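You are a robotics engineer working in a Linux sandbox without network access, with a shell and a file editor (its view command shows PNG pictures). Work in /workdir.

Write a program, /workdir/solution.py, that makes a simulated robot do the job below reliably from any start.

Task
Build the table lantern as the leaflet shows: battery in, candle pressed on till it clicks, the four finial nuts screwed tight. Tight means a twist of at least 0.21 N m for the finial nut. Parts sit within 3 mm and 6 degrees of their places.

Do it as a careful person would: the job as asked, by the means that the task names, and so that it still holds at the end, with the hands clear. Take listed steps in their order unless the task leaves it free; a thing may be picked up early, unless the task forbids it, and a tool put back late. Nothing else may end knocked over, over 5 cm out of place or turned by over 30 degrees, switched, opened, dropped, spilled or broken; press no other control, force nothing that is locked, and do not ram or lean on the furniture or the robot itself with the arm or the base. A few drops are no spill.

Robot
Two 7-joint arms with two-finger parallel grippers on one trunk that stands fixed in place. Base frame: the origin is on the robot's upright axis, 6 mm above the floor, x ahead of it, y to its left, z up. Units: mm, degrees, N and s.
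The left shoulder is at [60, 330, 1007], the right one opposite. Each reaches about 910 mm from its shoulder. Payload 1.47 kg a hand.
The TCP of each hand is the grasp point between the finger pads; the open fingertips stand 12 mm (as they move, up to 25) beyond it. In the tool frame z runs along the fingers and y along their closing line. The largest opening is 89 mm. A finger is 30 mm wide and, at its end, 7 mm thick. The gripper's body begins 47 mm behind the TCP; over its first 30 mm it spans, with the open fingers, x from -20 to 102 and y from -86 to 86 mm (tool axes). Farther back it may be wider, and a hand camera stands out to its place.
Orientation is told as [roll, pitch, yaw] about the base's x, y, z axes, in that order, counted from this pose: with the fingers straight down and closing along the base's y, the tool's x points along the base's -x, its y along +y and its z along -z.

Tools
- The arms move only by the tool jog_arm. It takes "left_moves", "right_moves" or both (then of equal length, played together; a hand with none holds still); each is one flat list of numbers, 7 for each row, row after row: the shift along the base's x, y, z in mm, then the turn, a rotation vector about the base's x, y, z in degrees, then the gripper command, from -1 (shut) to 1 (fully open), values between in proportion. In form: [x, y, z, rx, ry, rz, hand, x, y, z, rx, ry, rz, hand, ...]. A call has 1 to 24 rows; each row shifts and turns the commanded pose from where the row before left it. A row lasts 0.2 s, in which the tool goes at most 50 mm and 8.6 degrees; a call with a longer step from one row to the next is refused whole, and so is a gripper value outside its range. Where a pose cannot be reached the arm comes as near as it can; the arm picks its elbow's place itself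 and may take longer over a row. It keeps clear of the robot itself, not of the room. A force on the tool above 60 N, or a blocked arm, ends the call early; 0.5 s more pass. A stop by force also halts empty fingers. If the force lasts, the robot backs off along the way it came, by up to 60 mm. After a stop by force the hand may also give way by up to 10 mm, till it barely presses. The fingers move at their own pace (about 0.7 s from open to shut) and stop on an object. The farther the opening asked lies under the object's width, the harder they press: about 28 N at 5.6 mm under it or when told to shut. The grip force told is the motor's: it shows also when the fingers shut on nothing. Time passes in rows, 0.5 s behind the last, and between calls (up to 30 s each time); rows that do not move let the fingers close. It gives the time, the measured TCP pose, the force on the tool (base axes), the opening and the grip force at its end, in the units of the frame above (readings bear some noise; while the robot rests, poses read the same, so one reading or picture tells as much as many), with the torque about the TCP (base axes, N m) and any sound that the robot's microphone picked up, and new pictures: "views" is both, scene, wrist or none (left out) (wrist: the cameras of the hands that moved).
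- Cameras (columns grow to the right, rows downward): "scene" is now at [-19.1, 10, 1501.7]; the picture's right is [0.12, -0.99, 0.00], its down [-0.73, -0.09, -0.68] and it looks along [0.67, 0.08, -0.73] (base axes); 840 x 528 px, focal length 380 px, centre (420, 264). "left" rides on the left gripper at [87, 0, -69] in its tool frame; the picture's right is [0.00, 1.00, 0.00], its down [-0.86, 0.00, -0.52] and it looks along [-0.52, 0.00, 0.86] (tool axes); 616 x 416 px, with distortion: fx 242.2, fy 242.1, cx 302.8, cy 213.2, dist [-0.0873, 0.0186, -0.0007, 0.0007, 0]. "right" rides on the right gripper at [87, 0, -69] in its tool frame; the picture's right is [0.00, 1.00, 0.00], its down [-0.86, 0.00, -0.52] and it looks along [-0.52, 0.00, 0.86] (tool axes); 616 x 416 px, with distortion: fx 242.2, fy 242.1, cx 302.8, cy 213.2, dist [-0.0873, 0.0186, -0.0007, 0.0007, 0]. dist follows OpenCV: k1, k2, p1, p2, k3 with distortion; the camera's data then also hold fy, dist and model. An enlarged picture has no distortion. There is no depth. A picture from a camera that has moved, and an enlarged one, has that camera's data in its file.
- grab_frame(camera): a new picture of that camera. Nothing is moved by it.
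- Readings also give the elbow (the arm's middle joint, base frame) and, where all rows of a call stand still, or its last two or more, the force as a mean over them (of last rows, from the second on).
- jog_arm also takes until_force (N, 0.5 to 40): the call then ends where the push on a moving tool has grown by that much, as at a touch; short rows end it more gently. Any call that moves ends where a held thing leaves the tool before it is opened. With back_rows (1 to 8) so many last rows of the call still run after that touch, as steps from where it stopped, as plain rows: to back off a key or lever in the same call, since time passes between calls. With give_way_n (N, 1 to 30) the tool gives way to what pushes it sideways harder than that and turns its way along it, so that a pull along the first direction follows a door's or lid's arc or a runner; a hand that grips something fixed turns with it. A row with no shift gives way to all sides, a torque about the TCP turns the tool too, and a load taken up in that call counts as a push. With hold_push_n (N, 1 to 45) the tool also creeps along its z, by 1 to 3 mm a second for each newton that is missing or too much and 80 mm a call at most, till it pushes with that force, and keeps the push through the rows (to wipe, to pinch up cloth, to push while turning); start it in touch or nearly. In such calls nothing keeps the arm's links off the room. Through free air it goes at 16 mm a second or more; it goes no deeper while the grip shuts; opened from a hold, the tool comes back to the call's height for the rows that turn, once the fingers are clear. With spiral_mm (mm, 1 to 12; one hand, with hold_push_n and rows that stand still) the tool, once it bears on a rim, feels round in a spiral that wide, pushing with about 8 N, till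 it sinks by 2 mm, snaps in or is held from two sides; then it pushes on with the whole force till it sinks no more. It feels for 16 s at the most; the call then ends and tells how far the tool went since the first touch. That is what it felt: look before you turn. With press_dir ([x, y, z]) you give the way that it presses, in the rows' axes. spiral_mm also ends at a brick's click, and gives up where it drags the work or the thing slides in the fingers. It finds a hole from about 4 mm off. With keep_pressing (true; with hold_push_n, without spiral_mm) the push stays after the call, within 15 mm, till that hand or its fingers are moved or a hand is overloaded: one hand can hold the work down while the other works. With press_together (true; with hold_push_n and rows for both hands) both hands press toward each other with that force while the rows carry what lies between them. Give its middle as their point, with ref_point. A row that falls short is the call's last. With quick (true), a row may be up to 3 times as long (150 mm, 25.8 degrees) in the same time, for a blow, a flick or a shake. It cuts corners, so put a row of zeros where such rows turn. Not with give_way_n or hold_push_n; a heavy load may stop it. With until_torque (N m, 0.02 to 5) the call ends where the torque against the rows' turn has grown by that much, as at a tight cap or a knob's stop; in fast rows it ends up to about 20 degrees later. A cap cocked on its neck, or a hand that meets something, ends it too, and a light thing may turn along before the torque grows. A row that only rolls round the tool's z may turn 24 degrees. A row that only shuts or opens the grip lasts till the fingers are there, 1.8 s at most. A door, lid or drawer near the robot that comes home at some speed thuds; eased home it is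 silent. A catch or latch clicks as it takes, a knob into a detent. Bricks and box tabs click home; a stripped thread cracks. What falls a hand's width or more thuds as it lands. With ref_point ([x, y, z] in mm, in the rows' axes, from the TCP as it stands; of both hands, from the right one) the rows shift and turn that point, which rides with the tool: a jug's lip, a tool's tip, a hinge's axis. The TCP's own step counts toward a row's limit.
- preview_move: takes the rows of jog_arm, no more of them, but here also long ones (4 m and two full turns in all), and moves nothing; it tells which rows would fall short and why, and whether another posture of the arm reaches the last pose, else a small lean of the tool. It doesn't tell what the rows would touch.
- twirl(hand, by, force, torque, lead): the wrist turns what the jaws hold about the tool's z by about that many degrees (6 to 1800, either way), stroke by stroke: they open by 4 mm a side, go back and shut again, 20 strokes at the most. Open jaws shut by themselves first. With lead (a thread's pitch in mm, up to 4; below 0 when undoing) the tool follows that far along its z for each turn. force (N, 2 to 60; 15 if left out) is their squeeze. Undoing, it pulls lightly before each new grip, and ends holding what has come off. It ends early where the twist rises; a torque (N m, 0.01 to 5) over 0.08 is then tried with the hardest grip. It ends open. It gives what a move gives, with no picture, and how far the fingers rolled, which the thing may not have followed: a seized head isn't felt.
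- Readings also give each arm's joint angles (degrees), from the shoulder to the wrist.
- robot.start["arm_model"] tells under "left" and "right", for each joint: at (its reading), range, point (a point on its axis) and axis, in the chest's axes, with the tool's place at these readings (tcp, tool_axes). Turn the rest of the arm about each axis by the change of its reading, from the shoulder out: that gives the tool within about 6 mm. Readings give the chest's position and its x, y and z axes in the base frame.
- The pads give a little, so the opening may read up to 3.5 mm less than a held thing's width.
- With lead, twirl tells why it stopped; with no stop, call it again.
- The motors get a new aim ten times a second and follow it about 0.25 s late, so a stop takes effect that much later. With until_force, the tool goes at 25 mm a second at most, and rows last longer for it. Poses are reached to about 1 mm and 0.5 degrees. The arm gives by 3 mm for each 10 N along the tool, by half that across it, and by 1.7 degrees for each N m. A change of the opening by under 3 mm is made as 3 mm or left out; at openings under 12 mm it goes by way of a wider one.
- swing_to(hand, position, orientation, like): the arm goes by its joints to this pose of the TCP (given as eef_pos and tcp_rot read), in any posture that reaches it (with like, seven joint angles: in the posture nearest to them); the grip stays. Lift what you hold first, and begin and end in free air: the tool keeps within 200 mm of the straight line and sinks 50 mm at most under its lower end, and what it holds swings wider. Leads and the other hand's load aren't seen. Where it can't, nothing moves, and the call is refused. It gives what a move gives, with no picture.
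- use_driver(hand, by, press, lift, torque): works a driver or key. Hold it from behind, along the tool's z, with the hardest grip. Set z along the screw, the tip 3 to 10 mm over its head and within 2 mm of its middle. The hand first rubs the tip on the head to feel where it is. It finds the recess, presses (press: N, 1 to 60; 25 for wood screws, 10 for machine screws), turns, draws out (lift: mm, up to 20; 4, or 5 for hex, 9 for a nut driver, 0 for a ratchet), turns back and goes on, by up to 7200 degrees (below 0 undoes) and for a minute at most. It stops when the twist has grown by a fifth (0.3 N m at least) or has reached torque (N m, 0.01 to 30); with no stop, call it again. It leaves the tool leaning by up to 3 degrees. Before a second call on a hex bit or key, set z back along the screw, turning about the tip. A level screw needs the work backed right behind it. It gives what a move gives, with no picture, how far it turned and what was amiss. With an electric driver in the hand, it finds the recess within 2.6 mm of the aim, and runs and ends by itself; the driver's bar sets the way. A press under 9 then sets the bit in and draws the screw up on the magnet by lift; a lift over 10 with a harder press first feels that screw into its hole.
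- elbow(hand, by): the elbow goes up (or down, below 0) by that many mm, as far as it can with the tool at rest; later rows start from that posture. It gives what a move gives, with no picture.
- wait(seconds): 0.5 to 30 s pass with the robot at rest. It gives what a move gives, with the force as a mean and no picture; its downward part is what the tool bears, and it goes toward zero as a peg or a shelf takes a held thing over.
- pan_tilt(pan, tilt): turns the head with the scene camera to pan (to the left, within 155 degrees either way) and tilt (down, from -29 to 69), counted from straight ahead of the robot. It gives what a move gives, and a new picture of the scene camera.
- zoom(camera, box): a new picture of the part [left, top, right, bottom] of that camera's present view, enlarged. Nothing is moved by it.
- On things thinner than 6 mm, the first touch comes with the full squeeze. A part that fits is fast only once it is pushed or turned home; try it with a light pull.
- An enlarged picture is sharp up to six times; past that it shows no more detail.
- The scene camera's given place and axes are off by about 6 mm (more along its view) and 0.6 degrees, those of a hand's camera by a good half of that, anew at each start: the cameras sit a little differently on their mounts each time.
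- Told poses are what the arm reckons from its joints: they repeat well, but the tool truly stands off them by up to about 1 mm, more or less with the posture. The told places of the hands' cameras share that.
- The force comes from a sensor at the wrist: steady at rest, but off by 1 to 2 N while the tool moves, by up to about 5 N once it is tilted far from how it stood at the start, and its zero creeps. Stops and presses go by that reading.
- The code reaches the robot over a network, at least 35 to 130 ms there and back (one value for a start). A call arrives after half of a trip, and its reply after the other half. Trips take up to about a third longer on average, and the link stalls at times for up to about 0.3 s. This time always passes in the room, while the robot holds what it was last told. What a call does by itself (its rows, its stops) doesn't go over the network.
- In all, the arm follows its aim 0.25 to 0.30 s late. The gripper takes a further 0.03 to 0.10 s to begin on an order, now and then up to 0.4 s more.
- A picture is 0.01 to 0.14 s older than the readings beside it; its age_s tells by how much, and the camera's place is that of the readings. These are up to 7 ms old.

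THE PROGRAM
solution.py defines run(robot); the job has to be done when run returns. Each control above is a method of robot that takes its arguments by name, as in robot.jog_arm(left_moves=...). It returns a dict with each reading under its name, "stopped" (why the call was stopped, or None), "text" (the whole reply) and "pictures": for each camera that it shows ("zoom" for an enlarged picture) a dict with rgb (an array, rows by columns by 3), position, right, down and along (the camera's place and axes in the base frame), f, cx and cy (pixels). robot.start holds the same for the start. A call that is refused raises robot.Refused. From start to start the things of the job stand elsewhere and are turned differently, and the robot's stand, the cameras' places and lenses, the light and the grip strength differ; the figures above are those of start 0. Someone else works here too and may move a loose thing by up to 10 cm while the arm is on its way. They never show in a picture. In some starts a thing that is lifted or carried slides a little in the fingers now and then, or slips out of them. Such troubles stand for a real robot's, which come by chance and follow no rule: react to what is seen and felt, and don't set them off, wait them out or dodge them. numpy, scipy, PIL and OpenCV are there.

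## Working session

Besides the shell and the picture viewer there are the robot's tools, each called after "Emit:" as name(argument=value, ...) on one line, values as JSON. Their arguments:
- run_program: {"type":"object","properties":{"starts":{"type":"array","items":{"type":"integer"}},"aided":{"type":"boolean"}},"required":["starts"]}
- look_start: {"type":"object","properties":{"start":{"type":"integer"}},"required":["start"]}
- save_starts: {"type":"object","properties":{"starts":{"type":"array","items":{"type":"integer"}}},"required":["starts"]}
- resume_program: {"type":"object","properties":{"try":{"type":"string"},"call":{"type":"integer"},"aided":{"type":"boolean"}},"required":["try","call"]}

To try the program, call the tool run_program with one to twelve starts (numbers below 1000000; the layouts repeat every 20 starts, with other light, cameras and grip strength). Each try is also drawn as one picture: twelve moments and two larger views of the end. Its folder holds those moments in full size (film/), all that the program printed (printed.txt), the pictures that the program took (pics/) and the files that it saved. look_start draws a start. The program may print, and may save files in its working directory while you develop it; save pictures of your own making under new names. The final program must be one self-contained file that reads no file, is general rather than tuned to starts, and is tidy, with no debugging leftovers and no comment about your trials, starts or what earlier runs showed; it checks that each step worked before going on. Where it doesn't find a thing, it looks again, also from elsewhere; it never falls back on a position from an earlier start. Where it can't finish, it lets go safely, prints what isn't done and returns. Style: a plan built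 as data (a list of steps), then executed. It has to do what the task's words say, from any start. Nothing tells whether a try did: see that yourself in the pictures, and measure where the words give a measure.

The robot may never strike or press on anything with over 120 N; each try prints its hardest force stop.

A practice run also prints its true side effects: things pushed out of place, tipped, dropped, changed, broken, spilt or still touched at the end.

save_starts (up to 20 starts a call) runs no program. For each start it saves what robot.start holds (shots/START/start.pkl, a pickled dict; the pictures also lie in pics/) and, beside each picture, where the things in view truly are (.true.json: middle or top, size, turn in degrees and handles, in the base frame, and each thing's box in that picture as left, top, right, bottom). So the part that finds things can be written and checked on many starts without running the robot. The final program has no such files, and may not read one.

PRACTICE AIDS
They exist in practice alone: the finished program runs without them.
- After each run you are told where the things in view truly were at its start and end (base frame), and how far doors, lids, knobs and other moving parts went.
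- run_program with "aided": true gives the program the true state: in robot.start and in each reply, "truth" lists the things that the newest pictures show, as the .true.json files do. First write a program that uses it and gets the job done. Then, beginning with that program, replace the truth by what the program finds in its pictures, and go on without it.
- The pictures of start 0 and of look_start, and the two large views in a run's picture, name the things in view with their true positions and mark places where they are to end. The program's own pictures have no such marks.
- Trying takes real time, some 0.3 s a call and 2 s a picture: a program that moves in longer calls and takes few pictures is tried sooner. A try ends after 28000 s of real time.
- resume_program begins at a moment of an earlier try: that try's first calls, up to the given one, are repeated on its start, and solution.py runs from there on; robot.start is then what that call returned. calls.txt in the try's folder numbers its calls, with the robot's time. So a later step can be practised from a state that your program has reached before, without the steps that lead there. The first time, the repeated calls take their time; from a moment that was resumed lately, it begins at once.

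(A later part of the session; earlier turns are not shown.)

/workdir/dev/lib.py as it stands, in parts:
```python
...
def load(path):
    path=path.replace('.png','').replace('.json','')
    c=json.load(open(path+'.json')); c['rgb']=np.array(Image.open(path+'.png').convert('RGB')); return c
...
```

```bash
cd /workdir; cat dev/m_base.py dev/m_parts.py dev/m_parts2.py dev/m_rack.py dev/mont.py; cat runs/010_start7/printed.txt | head -40; cat runs/010_start7/calls.txt | head -20
```

```text
from lib import *
import time
d='../runs/010_start7/'
def make(L=150,L2=147,h1=25,h=30,s=52,rr=3,ro=18.8,ri=15.8,hr=36,so=25,top=188,rt=2):
    S=Shape(4)
    S.block(L,L,0,h1).rectangle(L2,L2,h).solid((-L2/2,-L2/2,0),(L2/2,L2/2,h))
    S.pitch=2; S.ring(ro,hr).ring(ri,hr); S.pitch=4
    for i,j in CORNERS:
        S.rectangle(so,so,h,i*s,j*s,0.5)
        S.lathe([(rr,h,0),(rr,top-1,0),(rt,top,1)],i*s,j*s)
    return S
mount=Unknown(spread=[3,3,3,.4,.4,.4])
names=sorted(glob.glob(d+'base[0-5]_*.png'))
views=[View(load(n),mount) for n in names]
sags={}
for n,v in zip(names,views): v.sag=sags.setdefault(os.path.basename(n)[4],Unknown(spread=[.4,.4,.4,.06,.06,.06]))
b=Body(make(),upright(575,34,750,-2),[10,10,10,.1,.1,5])
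t=time.time(); fit(views,[b],slack=5); print(time.time()-t)
print(to_vector(b.pose),to_vector(mount.pose),support(views,b))
dims=dict(L=150,L2=147,h1=25,h=30,s=52,rr=3,ro=18.8,ri=15.8,hr=36,so=25,top=188,rt=2)
print(fit_dims(make,dims,[k for k in dims],views,b,rounds=8))
print(to_vector(b.pose),to_vector(mount.pose),support(views,b))
for k,s in sags.items(): print(k,to_vector(s.pose))
sheet([overlay(views[i],[b]) for i,n in enumerate(names) if any(x in n for x in ('1_low','5_low','5_tip','4_low'))],2,scale=0.8)
from lib import *
d='../runs/007_start7/'
mount=Unknown(from_vector([0.8,-0.3,-2.86,0.1,-0.06,0.01]))
V={n:View(load(d+n),mount) for n in 'post_a post_b frame_a nuts_a cand_a roof_a side_a side_b side_c'.split()}
T=upright(601,412,760.5,8)
def post(w=22,c=7.5,b=7.2,h=140):
    S=Shape(3)
    for i,j in CORNERS: S.block(c,c,0,h,i*(w-c)/2,j*(w-c)/2,foot=0.3)
    S.rectangle(b,b,h); return S.solid((-4.3,-4.3,0),(4.3,4.3,h))
def frame(L=136,t=10,s=52,rh=4,rc=33):
    S=Shape(3).block(L,L,0,t).ring(rc,t)
    for i,j in CORNERS: S.ring(rh,t,i*s,j*s)
    return S
def nut(r=10,h=14,r1=4.5,h1=18,r2=6.3,h2=21,r3=1.7,h3=28):
    return Shape(1.5).lathe([(r,0,.7),(r,h,1),(r1,h1,0),(r2,h2,1),(r3,h3,1)])
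def battery(r=15,h=20,rb=5,hb=21): return Shape(2).lathe([(r,0,.7),(r,h,1)]).ring(rb,hb)
def candle(r=20,h=55,rf=3.7,hf=62,ht=73): return Shape(2).lathe([(r,0,.7),(r,h,1)]).lathe([(1.5,h,0),(rf,hf,0),(.6,ht,0)])
def roof(r=45,h0=7,h1=10,rk=11,h2=29,h3=43): return Shape(3).lathe([(r,h0,.7),(r,h1,1),(8,h2,0)]).lathe([(rk,h2,.6),(rk,h3,1)])
import inspect
out=[]
def go(make,names,xyz,spread,free=None,rad=10):
    dims={k:p.default for k,p in inspect.signature(make).parameters.items()}
    vs=[V[n] for n in names]; b=Body(make(),T@shift(*xyz))
    m=search(vs[0],b.shape,[b.pose],rad,1.0); b.expect(spread,m[0][1])
    fit(vs,[b],slack=3)
    print(make.__name__,round(m[0][0],2),fit_dims(make,dims,free or list(dims),vs,b,rounds=8,slack=2),to_vector(inv(T)@b.pose),round(support(vs,b),2))
    return b
r=[5,5,.3,0,0,0]; q=[5,5,.3,0,0,3]
p1=go(post,['post_a','frame_a'],(18,-108,0),q,['w','c','b','h'],6)
p2=go(post,['post_b'],(-47,-173,0),q,['w','c','b'],6)
f=go(frame,['frame_a','side_c'],(0,0,8),q)
n=go(nut,['nuts_a','side_b','cand_a'],(175,-190,0),r)
n2=go(nut,['nuts_a','side_b','cand_a'],(117,-190,0),r)
n3=go(nut,['nuts_a','cand_a'],(175,-130,0),r,['r'])
n4=go(nut,['nuts_a','cand_a'],(117,-130,0),r,['r'])
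b=go(battery,['cand_a','side_b','side_a'],(175,-63,0),r)
c=go(candle,['cand_a','side_b'],(105,-60,0),r,rad=20)
ro=go(roof,['roof_a','side_a','cand_a'],(150,24,0),r)
al=[p1,p2,f,n,n2,n3,n4,b,c,ro]
sheet([overlay(V[k],al) for k in ('post_a','side_a','side_b','side_c')],2,scale=0.75)
from lib import *
d='../runs/007_start7/'
mount=Unknown(from_vector([0.8,-0.3,-2.86,0.1,-0.06,0.01]))
V={n:View(load(d+n),mount) for n in 'post_a post_b frame_a nuts_a cand_a roof_a side_a side_b side_c'.split()}
T=upright(601,412,759.8,8)
def post(w=22,c=7.5,b=7.2,h=140):
    S=Shape(3)
    for i,j in CORNERS: S.block(c,c,0,h,i*(w-c)/2,j*(w-c)/2,foot=0.3)
    S.rectangle(b,b,h); return S.solid((-4.3,-4.3,0),(4.3,4.3,h))
def frame(L=136,t=10,s=52,rh=4,rc=33):
    S=Shape(3).block(L,L,0,t).ring(rc,t)
    for i,j in CORNERS: S.ring(rh,t,i*s,j*s)
    return S
def nut(r=11,h=15,r1=6,h1=19,r2=7.2,h2=22,r3=1.9,h3=28):
    return Shape(1.5).lathe([(r,0,.7),(r,h,1),(r1,h1,0),(r2,h2,1),(r3,h3,1)])
def battery(r=15,h=20,rb=5,hb=21): return Shape(2).lathe([(r,0,.7),(r,h,1)]).ring(rb,hb)
def candle(r=22.3,h=54,rf=4.5,hf=61,ht=76): return Shape(2).lathe([(r,0,.7),(r,h,1)]).lathe([(1.5,h,0),(rf,hf,0),(.6,ht,0)])
def roof(r=45,h0=7.5,h1=11,rk=11,h2=29,h3=43): return Shape(3).lathe([(r,h0,.7),(r,h1,1),(8,h2,0)]).lathe([(rk,h2,.6),(rk,h3,1)])
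import inspect
out=[]
def go(make,names,xyz,spread,free=None,rad=10):
    dims={k:p.default for k,p in inspect.signature(make).parameters.items()}
    vs=[V[n] for n in names]; b=Body(make(),T@shift(*xyz))
    m=search(vs[0],b.shape,[b.pose],rad,1.0); b.expect(spread,m[0][1])
    fit(vs,[b],slack=3)
    print(make.__name__,round(m[0][0],2),fit_dims(make,dims,free or list(dims),vs,b,rounds=8,slack=2),to_vector(inv(T)@b.pose),round(support(vs,b),2))
    return b
r=[5,5,.3,0,0,0]; q=[5,5,.3,0,0,3]

al=[go(nut,['nuts_a','side_b','cand_a'],(160,-193,0),r),go(nut,['nuts_a','side_b','cand_a'],(100,-193,0),r),go(nut,['nuts_a','cand_a'],(160,-133,0),r,['r','r2','r3']),go(nut,['nuts_a','cand_a'],(100,-133,0),r,['r','r2','r3'])]
al+=[go(candle,['cand_a','side_b'],(110,-63,0),r), go(roof,['roof_a','side_a','cand_a'],(150,24,0),r)]
ims=[overlay(V[k],al) for k in ('nuts_a','side_a','side_b')]
d='../runs/010_start7/'
V.update({n:View(load(d+n),Unknown()) for n in 'rack0_all rack1_all rack2_all rack0_near rack1_near rack2_near'.split()})
def rack(L=225,W=250,t=10,sp=50,sl=91,st=5,sh=36,ph=99,ys=62,yp=-62,rw=6,rg=6.5,rh=8,rl=230,x0=0,y0=0):
    S=Shape(4).block(L,W,-t,0,x0,y0)
    for i in range(4):
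        x=(i-1.5)*sp
        S.block(st,sl,0,sh,x,ys,0).block(st,sl,0,ph,x,yp,0)
        for sg in (1,-1): S.block(rw,rl,0,rh,x+sg*(rg+rw)/2,0,0.3)
    return S
b=Body(rack(),upright(665,-228,760,-11),[10,10,5,0,0,3]); vs=[V[n] for n in V if 'rack' in n]
m=Unknown(spread=[3,3,3,.4,.4,.4])
for v in vs: v.mount=m
fit(vs,[b],slack=6)
dims={k:p.default for k,p in inspect.signature(rack).parameters.items()}
print(fit_dims(rack,dims,list(dims),vs,b,rounds=10,slack=6),to_vector(b.pose),to_vector(m.pose),support(vs,b))
ims.append(overlay(V['rack1_all'],[b]))
sheet(ims,2,scale=0.7)
def tray(L=273,W=298,t=10): return Shape(4).block(L,W,-t,0)
sm=Unknown(spread=[5,5,6,.5,.5,.5]); v=View(load('../runs/003_start7/pics/006_zoom'),sm)
ps=[Body(post(),T@shift(x,y,0)) for x in (18.5,-46.5) for y in (-108,-173)]+[Body(frame(rc=34.5,rh=3.8),T@shift(0,0,8))]
sm.pose=from_vector([0,0,0,0,0,0]); mm=search(v,ps[-1].shape,[ps[-1].pose],20,1.5)[0][1]; 
off=ps[-1].pose[:3,3]-mm[:3,3]; sm.pose=shift(*(v.told[:3,:3].T@off)); fit([v],ps,slack=4); print(to_vector(sm.pose)); sm.expect([0]*6)
t=Body(tray(),T@shift(58,-72,0),[10,10,0,0,0,1]); fit([v],[t],ps,slack=6)
print(fit_dims(tray,dict(L=273,W=298,t=10),['L','W','t'],[v],t,ps,rounds=8,slack=5),to_vector(inv(T)@t.pose))
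from lib import *
d='../runs/010_start7/'
m=Unknown(spread=[3,3,3,.4,.4,.4])
V={n:View(load(d+n),m) for n in 'rack0_all rack1_all rack2_all rack0_near rack1_near rack2_near'.split()}
vs=list(V.values())
def boards(L=220,W=250,ys=62,yp=-62):
    S=Shape(4).rectangle(L,W,0)
    for i in range(4):
        x=(i-1.5)*50
        S.block(5,91,9,36,x,ys,0).block(5,91,9,99,x,yp,0)
    return S
b=Body(boards(),upright(665,-228,760,-11),[3,3,1,0,0,1])
fit(vs[:3],[b],slack=2.5); fit(vs,[b],slack=1.5)
print(to_vector(b.pose),to_vector(m.pose),support(vs,b))
print(fit_dims(boards,dict(L=220,W=250,ys=62,yp=-62),['L','W','ys','yp'],vs,b,rounds=6,slack=1.5),to_vector(b.pose),to_vector(m.pose),support(vs,b))
m.expect([0]*6)
def rails(rw=6,rg=6.5,rh=10,rl=226):
    S=Shape(4)
    for i in range(4):
        for sg in (1,-1): S.block(rw,rl,0,rh,(i-1.5)*50+sg*(rg+rw)/2,0,0.3)
    return S
r=Body(rails(),b.pose,[.01,.01,.01,0,0,0])
print(fit_dims(rails,dict(rw=6,rg=6.5,rh=10,rl=226),['rw','rg','rh','rl'],vs,r,[b],rounds=6,slack=1.2),to_vector(r.pose),support(vs,r,[b]))
sheet([overlay(V[k],[b,r]) for k in ('rack1_all','rack0_near')],2,scale=0.75)
import sys, numpy as np
from PIL import Image
def mont(files,cols=2,out='/tmp/m.png',gamma=0.75,scale=1.0):
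    ims=[Image.open(f).convert('RGB') for f in files]
    ims=[i.resize((int(i.width*scale),int(i.height*scale)),Image.LANCZOS) for i in ims]
    w=max(i.width for i in ims); h=max(i.height for i in ims)
    W=Image.new('RGB',(w*cols,h*((len(ims)+cols-1)//cols)))
    for k,i in enumerate(ims): W.paste(i,((k%cols)*w,(k//cols)*h))
    Image.fromarray((255*(np.array(W)/255.)**gamma).astype(np.uint8)).save(out)
if __name__=='__main__':
    import argparse
    a=argparse.ArgumentParser(); a.add_argument('f',nargs='+'); a.add_argument('-c',type=int,default=2); a.add_argument('-o',default='/tmp/m.png'); a.add_argument('-g',type=float,default=0.75); a.add_argument('-s',type=float,default=1)
    a=a.parse_args(); mont(a.f,a.c,a.o,a.g,a.s)
base [766.  23.   0.] 1.0 -1 [-191.92   12.9     0.  ]
at t 9.0 [706.0, -27.8, 822.7] [0.1, 61.8, 165.2] F [0.1, 0.3, -0.3] T [-0.02, -0.06, -0.05] w 34.8 0.0 stop None []
grip t 10.2 [705.9, -27.1, 822.8] [0.0, 61.8, 165.2] F [-1.1, 0.1, -0.4] T [0.07, 0.03, -0.04] w 5.6 27.1 stop None []
drag t 11.8 [662.6, -20.0, 821.2] [-0.4, 62.0, 165.1] F [5.0, 1.9, -0.6] T [0.08, -0.13, 0.05] w 5.6 28.0 stop None []
base [736.  18.   0.] -10.0 1 [-170.82    8.76    0.  ]
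at t 18.8 [685.3, 77.6, 822.8] [-0.1, 61.9, -180.0] F [0.0, -0.3, -0.4] T [0.03, -0.08, 0.03] w 34.8 0.1 stop None []
grip t 20.0 [685.0, 78.9, 823.1] [-0.1, 62.0, -180.0] F [0.5, 0.0, -0.6] T [-0.07, -0.46, 0.01] w 5.6 27.5 stop None []
drag t 22.0 [623.7, 80.0, 820.9] [0.0, 61.9, -180.0] F [4.9, -2.5, -0.8] T [0.04, -0.12, -0.02] w 5.6 27.9 stop None []
base [697.  34.   0.] 7.0 -1 [-128.72    6.95    0.  ]
at t 29.1 [643.4, -20.8, 823.4] [-0.3, 62.0, 164.8] F [0.2, -0.3, -0.4] T [0.01, -0.06, 0.01] w 34.8 0.2 stop None []
grip t 30.3 [643.2, -21.1, 823.2] [-0.2, 62.0, 164.7] F [-0.2, -1.2, -0.3] T [0.02, 0.01, -0.04] w 5.6 27.0 stop None []
drag t 32.1 [589.1, -14.1, 821.2] [-0.4, 61.9, 165.1] F [6.2, 2.3, -0.7] T [-0.11, -0.17, 0.03] w 5.6 27.3 stop None []
base [660.  26.   0.] -9.0 1 [-93.77   1.51   0.  ]
at t 39.3 [608.3, 86.4, 823.3] [-0.1, 61.8, 179.8] F [0.1, -0.4, -0.9] T [0.04, -0.14, 0.04] w 34.8 0.1 stop None []
grip t 40.5 [608.2, 85.9, 823.1] [0.0, 61.8, 179.8] F [-0.1, -1.0, -0.6] T [-0.01, -0.13, -0.03] w 5.6 27.7 stop None []
drag t 42.5 [547.9, 86.2, 821.2] [0.2, 62.0, -180.0] F [4.7, -1.9, -1.0] T [0.04, -0.23, 0.0] w 5.6 27.4 stop None []
base [620.  41.   0.] 8.0 -1 [-52.74   0.73   0.  ]
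at t 49.3 [567.0, -14.3, 822.0] [-0.3, 62.0, 164.8] F [0.2, -0.3, -0.4] T [0.02, -0.07, 0.02] w 34.8 0.0 stop None []
grip t 50.5 [567.3, -14.5, 823.0] [-0.2, 62.0, 164.9] F [0.4, -0.1, -0.5] T [-0.17, -0.34, -0.05] w 5.6 27.6 stop None []
drag t 52.3 [516.6, -11.1, 821.4] [-0.4, 61.9, 165.0] F [4.8, 2.0, -0.5] T [0.08, -0.05, 0.02] w 5.6 28.1 stop None []
base [586.  31.   0.] -7.0 1 [-17.72  -1.95   0.  ]
at t 59.4 [531.9, 89.8, 822.8] [-0.1, 61.9, 179.8] F [0.4, -0.7, -0.7] T [0.07, -0.1, 0.1] w 34.8 0.0 stop None []
grip t 60.5 [531.7, 89.3, 822.8] [0.0, 61.9, 179.9] F [0.5, -1.2, -0.8] T [0.02, -0.05, 0.03] w 5.6 27.2 stop None []
drag t 61.5 [516.1, 88.4, 822.1] [0.0, 62.1, -179.9] F [5.1, -0.5, -0.7] T [-0.05, -0.21, 0.02] w 5.6 27.7 stop None []
base [575.  34.   0.] -2.0 1 [-1.85 -0.78  0.  ]
{'name': 'lantern base', 'centre': [575.0, 34.0, 844.0], 'size': [150.0, 150.0, 188.0], 'yaw': -92.0, 'tilt': 0, 'foot_top_z': [750.0, 938.0]}
time 51.56542992591858
view t 72.5 [575.3, 34.0, 1009.8] [0.1, 0.1, 180.0] F [0.1, -0.3, -0.5] T [0.04, 0.0, 0.01] w 88.4 0.1 stop None []
view t 77.0 [575.2, 33.9, 1010.4] [0.2, -0.1, -90.2] F [0.1, -0.2, -0.8] T [0.02, 0.02, 0.01] w 88.4 0.1 stop None []
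view t 82.8 [574.9, 34.0, 1010.0] [0.1, -0.1, 90.1] F [0.3, 0.1, -0.6] T [-0.01, 0.03, 0.01] w 88.4 0.1 stop None []
view t 86.7 [545.3, 33.9, 1009.7] [-0.1, 0.2, 10.1] F [0.2, -0.5, -1.0] T [0.07, 0.03, 0.01] w 88.4 0.0 stop None []
view t 91.6 [545.2, 53.7, 1000.2] [-0.4, 39.9, 149.9] F [0.3, -0.2, -0.4] T [0.01, -0.03, 0.0] w 88.4 0.1 stop None []
view t 96.2 [444.7, 108.7, 979.7] [0.0, 75.0, 149.8] F [0.5, -0.6, -0.6] T [-0.01, -0.1, 0.04] w 88.4 0.1 stop None []
time 102.1219379901886
1 0.1 s grab_frame
2 3.2 s swing_to
3 4.4 s jog_arm
4 6.2 s jog_arm
5 9.0 s jog_arm
6 10.2 s jog_arm
7 11.8 s jog_arm
8 13.2 s jog_arm
9 14.5 s jog_arm
10 14.6 s grab_frame
11 16.0 s jog_arm
12 18.8 s jog_arm
13 20.0 s jog_arm
14 22.0 s jog_arm
15 23.7 s jog_arm
16 24.8 s jog_arm
17 24.9 s grab_frame
18 26.3 s jog_arm
19 29.1 s jog_arm
20 30.3 s jog_arm
```

View /workdir/start0/pics/000_scene.png

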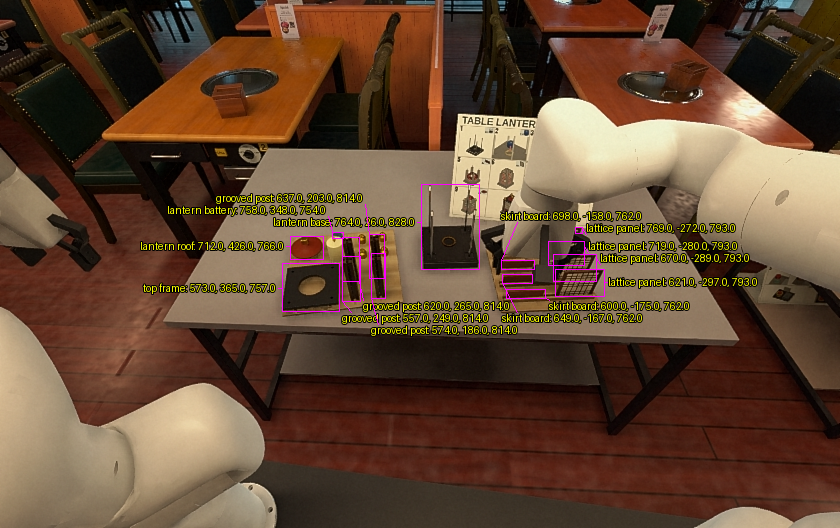

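```bash
cd /workdir; python3 -c "
import json
for t in json.load(open('shots/3/pics/000_scene.true.json')): print(t)
" 2>&1 | head -40; ls shots/3 shots/3/pics; ls runs/010_start7 runs/007_start7 runs/003_start7
```

```text
time_s
things
shots/3:
pics
start.pkl

shots/3/pics:
000_left.json
000_left.png
000_left.true.json
000_right.json
000_right.png
000_right.true.json
000_scene.json
000_scene.png
000_scene.true.json
runs/003_start7:
base.png
calls.txt
film
film.png
leaf.png
leaf1.png
leaf2.png
leaf3.png
leaf4.png
pics
printed.txt
rack.png
solution.py
tray.png

runs/007_start7:
calls.txt
cand_a.json
cand_a.png
film
film.png
frame_a.json
frame_a.png
front_22.json
front_22.png
front_45.json
front_45.png
front_open.json
front_open.png
front_shut.json
front_shut.png
nuts_a.json
nuts_a.png
pics
post_a.json
post_a.png
post_b.json
post_b.png
printed.txt
roof_a.json
roof_a.png
side_a.json
side_a.png
side_b.json
side_b.png
side_c.json
side_c.png
side_open.json
side_open.png
side_shut.json
side_shut.png
solution.py
tray_a.json
tray_a.png
tray_b.json
tray_b.png
tray_c.json
tray_c.png

runs/010_start7:
base0_all.json
base0_all.png
base0_low.json
base0_low.png
base0_ring.json
base0_ring.png
base0_tip.json
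base0_tip.png
base1_all.json
base1_all.png
base1_low.json
base1_low.png
base2_all.json
base2_all.png
base2_low.json
base2_low.png
base3_all.json
base3_all.png
base3_low.json
base3_low.png
base4_all.json
base4_all.png
base4_low.json
base4_low.png
base4_ring.json
base4_ring.png
base4_tip.json
base4_tip.png
base5_all.json
base5_all.png
base5_low.json
base5_low.png
base5_ring.json
base5_ring.png
base5_tip.json
base5_tip.png
base_scene.json
base_scene.png
calls.txt
film
film.png
pics
printed.txt
rack0_all.json
rack0_all.png
rack0_near.json
rack0_near.png
rack1_all.json
rack1_all.png
rack1_near.json
rack1_near.png
rack2_all.json
rack2_all.png
rack2_near.json
rack2_near.png
solution.py
```

```bash
cd /workdir; python3 dev/mont.py runs/003_start7/tray.png runs/003_start7/rack.png runs/003_start7/base.png runs/003_start7/leaf.png -c 2 -g 0.8; cat shots/3/pics/000_scene.true.json | head -c 1500
```

```text
{"time_s": 0.0, "things": [{"name": "lantern base", "centre": [770.0, 25.0, 825.0], "size": [150.0, 150.0, 188.0], "yaw": -89.0, "tilt": 0, "foot_top_z": [731.0, 919.0], "box": [406, 183, 458, 263]}, {"name": "lantern battery", "centre": [783.0, 339.0, 751.0], "size": [30.0, 30.0, 21.0], "yaw": -98.0, "tilt": 0, "foot_top_z": [741.0, 762.0], "box": [325, 227, 336, 239]}, {"name": "grooved post", "centre": [623.0, 317.0, 811.0], "size": [22.0, 22.0, 140.0], "yaw": -98.0, "tilt": 0, "foot_top_z": [741.0, 881.0], "box": [309, 235, 328, 278]}, {"name": "skirt board", "centre": [580.0, -232.0, 759.0], "size": [91.0, 5.0, 36.0], "yaw": -82.0, "tilt": 0, "foot_top_z": [741.0, 777.0], "box": [510, 288, 547, 297]}, {"name": "lattice panel", "centre": [598.0, -354.0, 790.0], "size": [91.0, 5.0, 99.0], "yaw": -82.0, "tilt": 0, "foot_top_z": [741.0, 840.0], "box": [556, 268, 603, 294]}, {"name":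 "grooved post", "centre": [614.0, 252.0, 811.0], "size": [22.0, 22.0, 140.0], "yaw": -98.0, "tilt": 0, "foot_top_z": [741.0, 881.0], "box": [334, 238, 353, 282]}, {"name": "skirt board", "centre": [629.0, -224.0, 759.0], "size": [91.0, 5.0, 36.0], "yaw": -82.0, "tilt": 0, "foot_top_z": [741.0, 777.0], "box": [505, 274, 527, 282]}, {"name": "lattice panel", "centre": [647.0, -347.0, 790.0], "size": [91.0, 5.0, 99.0], "yaw": -82.0, "tilt": 0, "foot_top_z": [741.0, 840.0], "box": [550, 254, 594, 280]}, {"name": "grooved post", "centre": [559.0, 326.0, 811.0], "size": [22.0, 22.0, 140.0], "yaw": -98.
```

View /tmp/m.png

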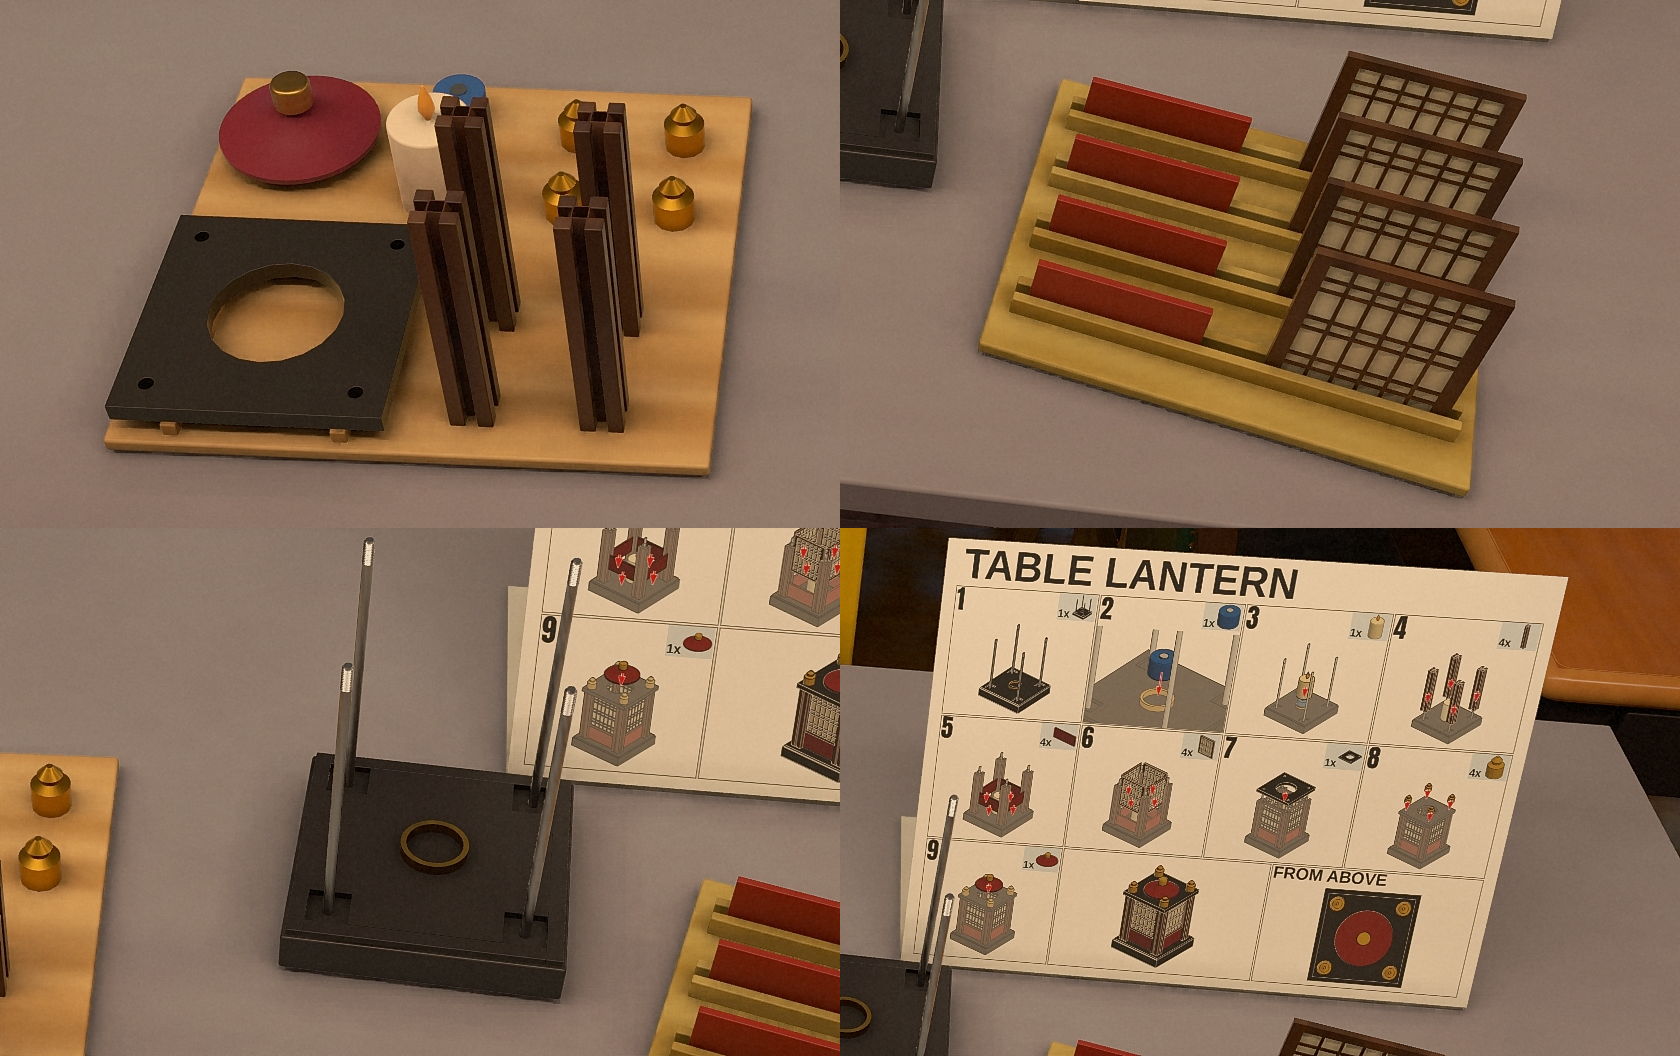

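```bash
cd /workdir; python3 dev/mont.py runs/010_start7/rack0_all.png runs/010_start7/rack1_all.png runs/010_start7/rack2_all.png runs/010_start7/rack0_near.png runs/007_start7/side_a.png runs/007_start7/front_22.png -c 3 -g 0.7
```

```text
(no output)
```

View /tmp/m.png

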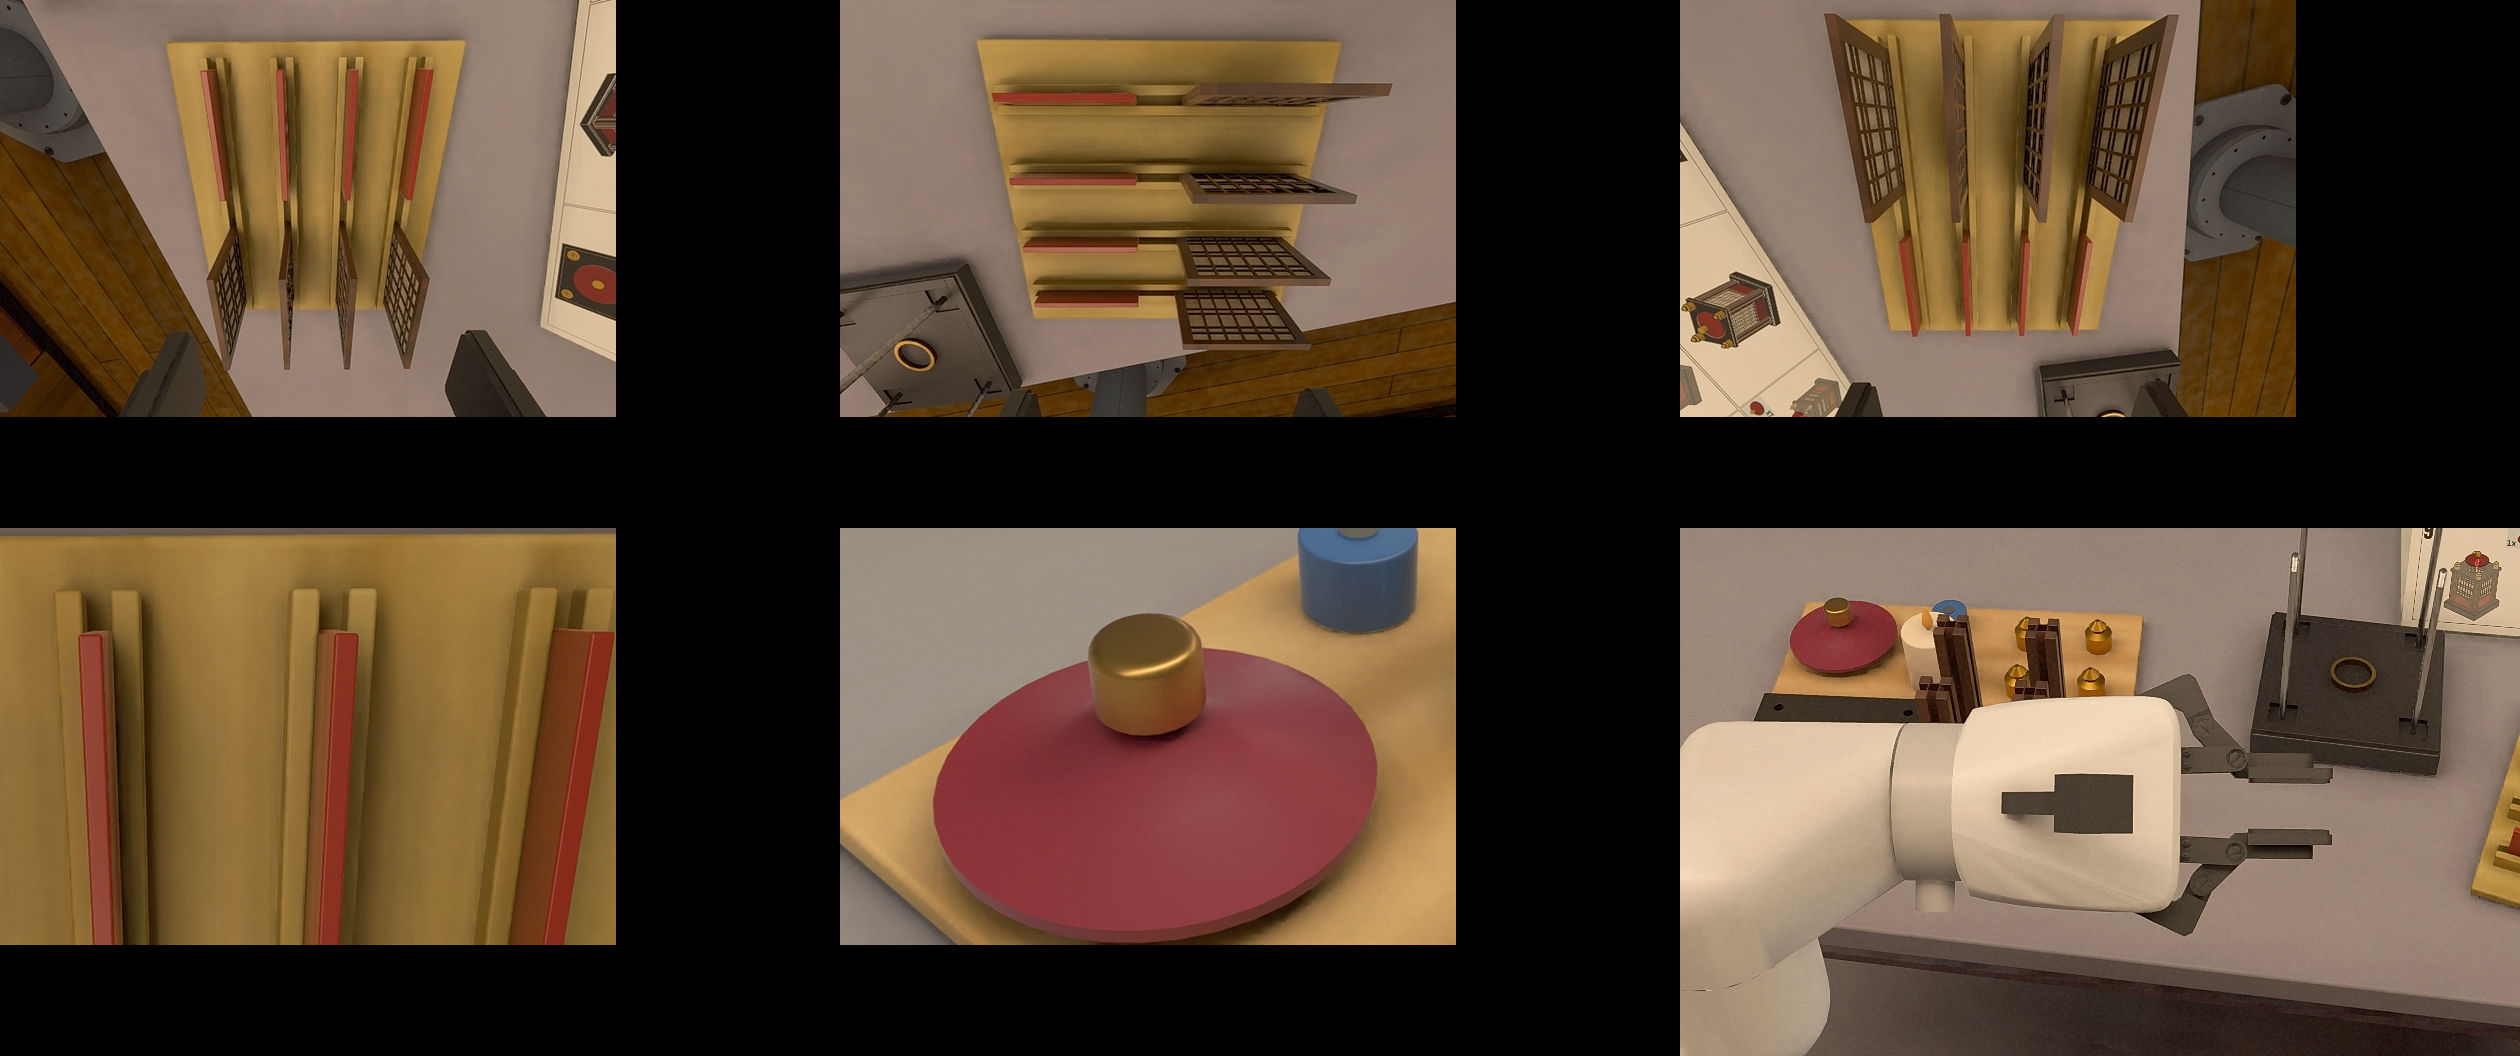

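```bash
cd /workdir; python3 -c "
import pickle,numpy as np
s=pickle.load(open('shots/3/start.pkl','rb'))
print([k for k in s]); print(s['text'][:1500])
for h in ('left','right'):
    m=s['arm_model'][h]; print(m)
for i in range(20):
    s=pickle.load(open('shots/%d/start.pkl'%i,'rb'))
    print(i,s['left_eef_pos'],s['left_tcp_rot'],np.round(s['left_joint angles']),s['right_eef_pos'],np.round(s['right_joint angles']), s['chest position'] if 'chest position' in s else '')
"; ls runs/010_start7/pics | head -30; ls runs/010_start7/pics | wc -l; tail -5 runs/010_start7/calls.txt; df -h /workdir | tail -1; free -g
```

```text
['stopped', 'text', 't', 'left_eef_pos', 'left_tcp_rot', 'left_contact_force', 'left_wrist_torque', 'left_grip_width', 'left_finger_force', 'left_joint angles', 'left_elbow', 'right_eef_pos', 'right_tcp_rot', 'right_contact_force', 'right_wrist_torque', 'right_grip_width', 'right_finger_force', 'right_joint angles', 'right_elbow', 'chest position', 'chest axes', 'head pan, tilt', 'pictures', 'arm_model']
t: 0.0
left_eef_pos: [331.9, 624.3, 1037.9]
left_tcp_rot: [0.0, 0.0, 0.0]
left_contact_force: [0.0, 0.0, 0.0]
left_wrist_torque: [0.0, 0.0, 0.0]
left_grip_width: 88.7
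left_finger_force: 0.0
left_joint angles: [-41.1, -15.2, -5.5, 120.9, -1.5, 74.2, 134.0]
left_elbow: [37.0, 315.7, 1303.1]
right_eef_pos: [439.1, -146.7, 996.6]
right_tcp_rot: [-0.1, 0.0, 0.0]
right_contact_force: [0.0, 0.0, 0.0]
right_wrist_torque: [0.0, 0.0, 0.0]
right_grip_width: 88.7
right_finger_force: 0.0
right_joint angles: [66.7, -13.1, -37.7, 122.9, -8.7, 67.9, -147.0]
right_elbow: [79.2, -367.0, 1302.0]
chest position: [-0.0, -0.2, 1007.1]
chest axes: [[1.0, -0.0004, 0.0], [0.0004, 1.0, 0.0], [0.0, 0.0, 1.0]]
head pan, tilt: [4.0, 46.5]
{'at': [-41.14, -15.23, -5.47, 120.95, -1.46, 74.24, 134.05], 'range': [[-175.0, 175.0], [-116.0, 118.0], [-175.0, 175.0], [-3.0, 181.0], [-175.0, 175.0], [-95.0, 178.0], [-175.0, 175.0]], 'point': [[60.0, 330.0, 0.0], [60.0, 330.0, 0.0], [2.0, 279.4, 282.7], [36.7, 316.3, 296.4], [278.8, 570.0, 277.9], [278.8, 570.0, 277.9], [331.6, 624.6, 180.9]], 'axis': [[0.0, 0.0, -1.0], [-0.6579, 0.7531, 0.0], [0.1979, 0.1728, -0.9649], [-0.7241, 0.6892, -0.025], [-0.6684, -0.6924, 0.2719], [-0.7196, 0.6944, -0.0006], [-0.0002, 0.0006, 1.0]], 'slides': [False, False, False, False, False, False, False], 'tcp': [331.6, 624.5, 31.1], 'tool_axes': [[-1.0, -0.0012, -0.0002], [-0.0012, 1.0, -0.0006], [0.0002, -0.0006, -1.0]]}
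{'at': [66.72, -13.11, -37.66, 122.85, -8.66, 67.88, -146.97], 'range': [[-175.0, 175.0], [-116.0, 118.0], [-175.0, 175.0], [-3.0, 181.0], [-175.0, 175.0], [-95.0, 178.0], [-175.0, 175.0]], 'point': [[60.0, -330.0, 0.0], [60.0, -330.0, 0.0], [33.7, -391.1, 285.4], [79.2, -366.6, 294.8], [375.6, -187.5, 236.5], [375.6, -187.5, 236.5], [439.2, -146.1, 139.4]], 'axis': [[0.0, 0.0, 1.0], [-0.9186, 0.3952, 0.0], [-0.0897, -0.2084, 0.9739], [-0.4921, 0.8595, 0.1386], [0.7761, 0.5052, -0.3774], [-0.5458, 0.8379, -0.0008], [-0.0004, -0.0012, -1.0]], 'slides': [False, False, False, False, False, False, False], 'tcp': [439.1, -146.3, -10.4], 'tool_axes': [[-1.0, -0.0009, 0.0004], [-0.0009, 1.0, -0.0012], [-0.0004, -0.0012, -1.0]]}
0 [330.2, 625.5, 1077.9] [0.0, 0.0, 0.0] [-41. -15.  -6. 114.  -2.  81. 134.] [447.3, -118.9, 1020.5] [  36.   -7.   -7.  116.   -1.   71. -151.] [-0.0, -0.0, 1006.9]
1 [339.7, 615.8, 1022.1] [-0.1, 0.1, -0.1] [-38. -15.  -7. 123.  -2.  72. 136.] [444.7, -130.2, 1008.8] [  46.   -9.  -17.  119.   -3.   69. -150.] [-0.1, 0.0, 1007.0]
2 [308.1, 644.2, 1060.0] [0.0, 0.0, 0.0] [-45. -15.  -6. 118.  -2.  78. 130.] [486.8, -620.8, 1021.0] [ -6.   8. -31.  99.   4.  74. 142.] [-0.1, -0.1, 1007.1]
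3 [331.9, 624.3, 1037.9] [0.0, 0.0, 0.0] [-41. -15.  -6. 121.  -2.  74. 134.] [439.1, -146.7, 996.6] [  67.  -13.  -38.  123.   -9.   68. -147.] [-0.0, -0.2, 1007.1]
4 [411.8, 280.8, 1041.9] [-0.1, 0.0, 0.2] [  44.  -28.  -29.  128.  -14.   78. -159.] [384.8, -74.0, 1061.4] [  42.  -13.   -3.  115.   -1.   78. -141.] [-0.0, -0.0, 1007.2]
5 [367.6, 281.3, 1092.8] [0.0, 0.0, 0.1] [  64.  -44.  -35.  124.  -24.   93. -144.] [489.2, -616.9, 1018.3] [-20.   8. -15. 100.   2.  73. 145.] [0.0, 0.1, 1007.0]
6 [333.9, 622.8, 1023.0] [0.0, 0.0, 0.0] [-39. -15.  -7. 123.  -2.  72. 135.] [461.0, -654.9, 996.5] [-16.   9. -25. 102.   4.  70. 138.] [-0.1, -0.0, 1007.0]
7 [324.2, 631.2, 1048.0] [0.0, 0.0, 0.0] [-35. -16. -12. 119.  -3.  76. 134.] [379.2, -572.1, 1095.7] [-30. -15.  -6. 111.  -2.  84. 144.] [0.0, 0.0, 1006.9]
8 [333.2, 623.2, 1009.6] [0.0, 0.1, -0.1] [-41. -15.  -5. 125.  -2.  70. 134.] [461.3, -654.5, 1039.1] [ -4.   9. -38.  96.   6.  77. 137.] [0.1, -0.0, 1007.0]
9 [526.5, 375.7, 1001.0] [0.1, 0.0, 0.0] [  96.  -49.  -76.  109.  -47.   88. -150.] [455.6, -81.9, 998.6] [  28.   -2.    4.  114.    0.   68. -148.] [-0.0, 0.0, 1007.0]
10 [453.1, 282.1, 993.8] [-0.1, -0.1, 0.1] [  87.  -44.  -63.  126.  -38.   81. -140.] [375.6, -109.0, 1069.5] [  54.  -19.  -16.  118.   -5.   80. -140.] [-0.1, 0.1, 1007.1]
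11 [335.5, 620.5, 1047.9] [0.0, 0.0, 0.0] [-40. -15.  -6. 120.  -2.  76. 135.] [431.8, -166.9, 1021.7] [  66.  -18.  -38.  122.  -11.   73. -146.] [0.1, 0.0, 1007.0]
12 [340.2, 616.8, 1063.0] [0.1, -0.1, 0.1] [-39. -15.  -6. 117.  -2.  78. 136.] [446.0, -124.8, 1003.3] [  43.   -8.  -14.  119.   -2.   68. -150.] [-0.1, 0.0, 1006.9]
13 [323.9, 631.1, 1017.5] [-0.1, 0.1, -0.2] [-17. -17. -28. 124.  -8.  72. 138.] [439.0, -145.2, 1032.9] [  66.  -14.  -36.  118.   -8.   74. -147.] [-0.1, 0.1, 1007.1]
14 [420.0, 193.8, 1084.9] [0.0, 0.0, 0.0] [  72.  -26.  -41.  115.  -16.   85. -144.] [444.9, -126.9, 1055.7] [  54.   -9.  -24.  112.   -4.   77. -149.] [0.1, -0.1, 1007.0]
15 [347.6, 609.7, 1006.4] [0.1, -0.1, 0.0] [-39. -15.  -5. 126.  -1.  69. 137.] [444.2, -131.0, 1017.9] [  53.  -10.  -24.  118.   -4.   71. -149.] [-0.2, -0.0, 1006.9]
16 [364.1, 285.6, 1093.0] [0.0, 0.0, 0.0] [-58. -50.  39. 124.  30.  98. 154.] [450.5, -104.8, 1010.8] [  31.   -5.   -1.  115.   -0.   70. -150.] [0.1, -0.1, 1007.0]
17 [350.5, 605.7, 1055.0] [0.0, 0.0, 0.0] [-37. -15.  -6. 118.  -2.  77. 138.] [441.7, -221.1, 1083.1] [  90.  -35.  -54.  113.  -28.   89. -138.] [-0.4, 0.1, 1007.0]
18 [305.8, 646.0, 1069.1] [0.0, 0.0, 0.0] [-38. -16. -12. 116.  -3.  79. 131.] [381.7, -86.1, 1064.3] [  45.  -15.   -7.  116.   -2.   78. -141.] [-0.0, 0.2, 1007.1]
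19 [319.4, 634.9, 1068.1] [0.0, 0.0, -0.1] [-36. -16. -12. 116.  -3.  79. 133.] [451.6, -99.7, 1023.7] [  27.   -5.    4.  113.    0.   72. -150.] [0.1, -0.1, 1007.0]
000_left.json
000_left.png
000_right.json
000_right.png
000_scene.json
000_scene.png
001_scene.json
001_scene.png
012_scene.json
012_scene.png
020_scene.json
020_scene.png
028_scene.json
028_scene.png
036_scene.json
036_scene.png
044_scene.json
044_scene.png
052_scene.json
052_scene.png
055_scene.json
055_scene.png
060_left.json
060_left.png
061_zoom.json
061_zoom.png
062_zoom.json
062_zoom.png
063_zoom.json
063_zoom.png
92
99 114.3 s swing_to
100 115.4 s wait
101 115.4 s grab_frame
102 115.5 s zoom
103 115.7 s zoom
/dev/vda        252G  1.6G   80G   2% /
               total        used        free      shared  buff/cache   available
Mem:               3           0           3           0           0           3
Swap:              0           0           0
```

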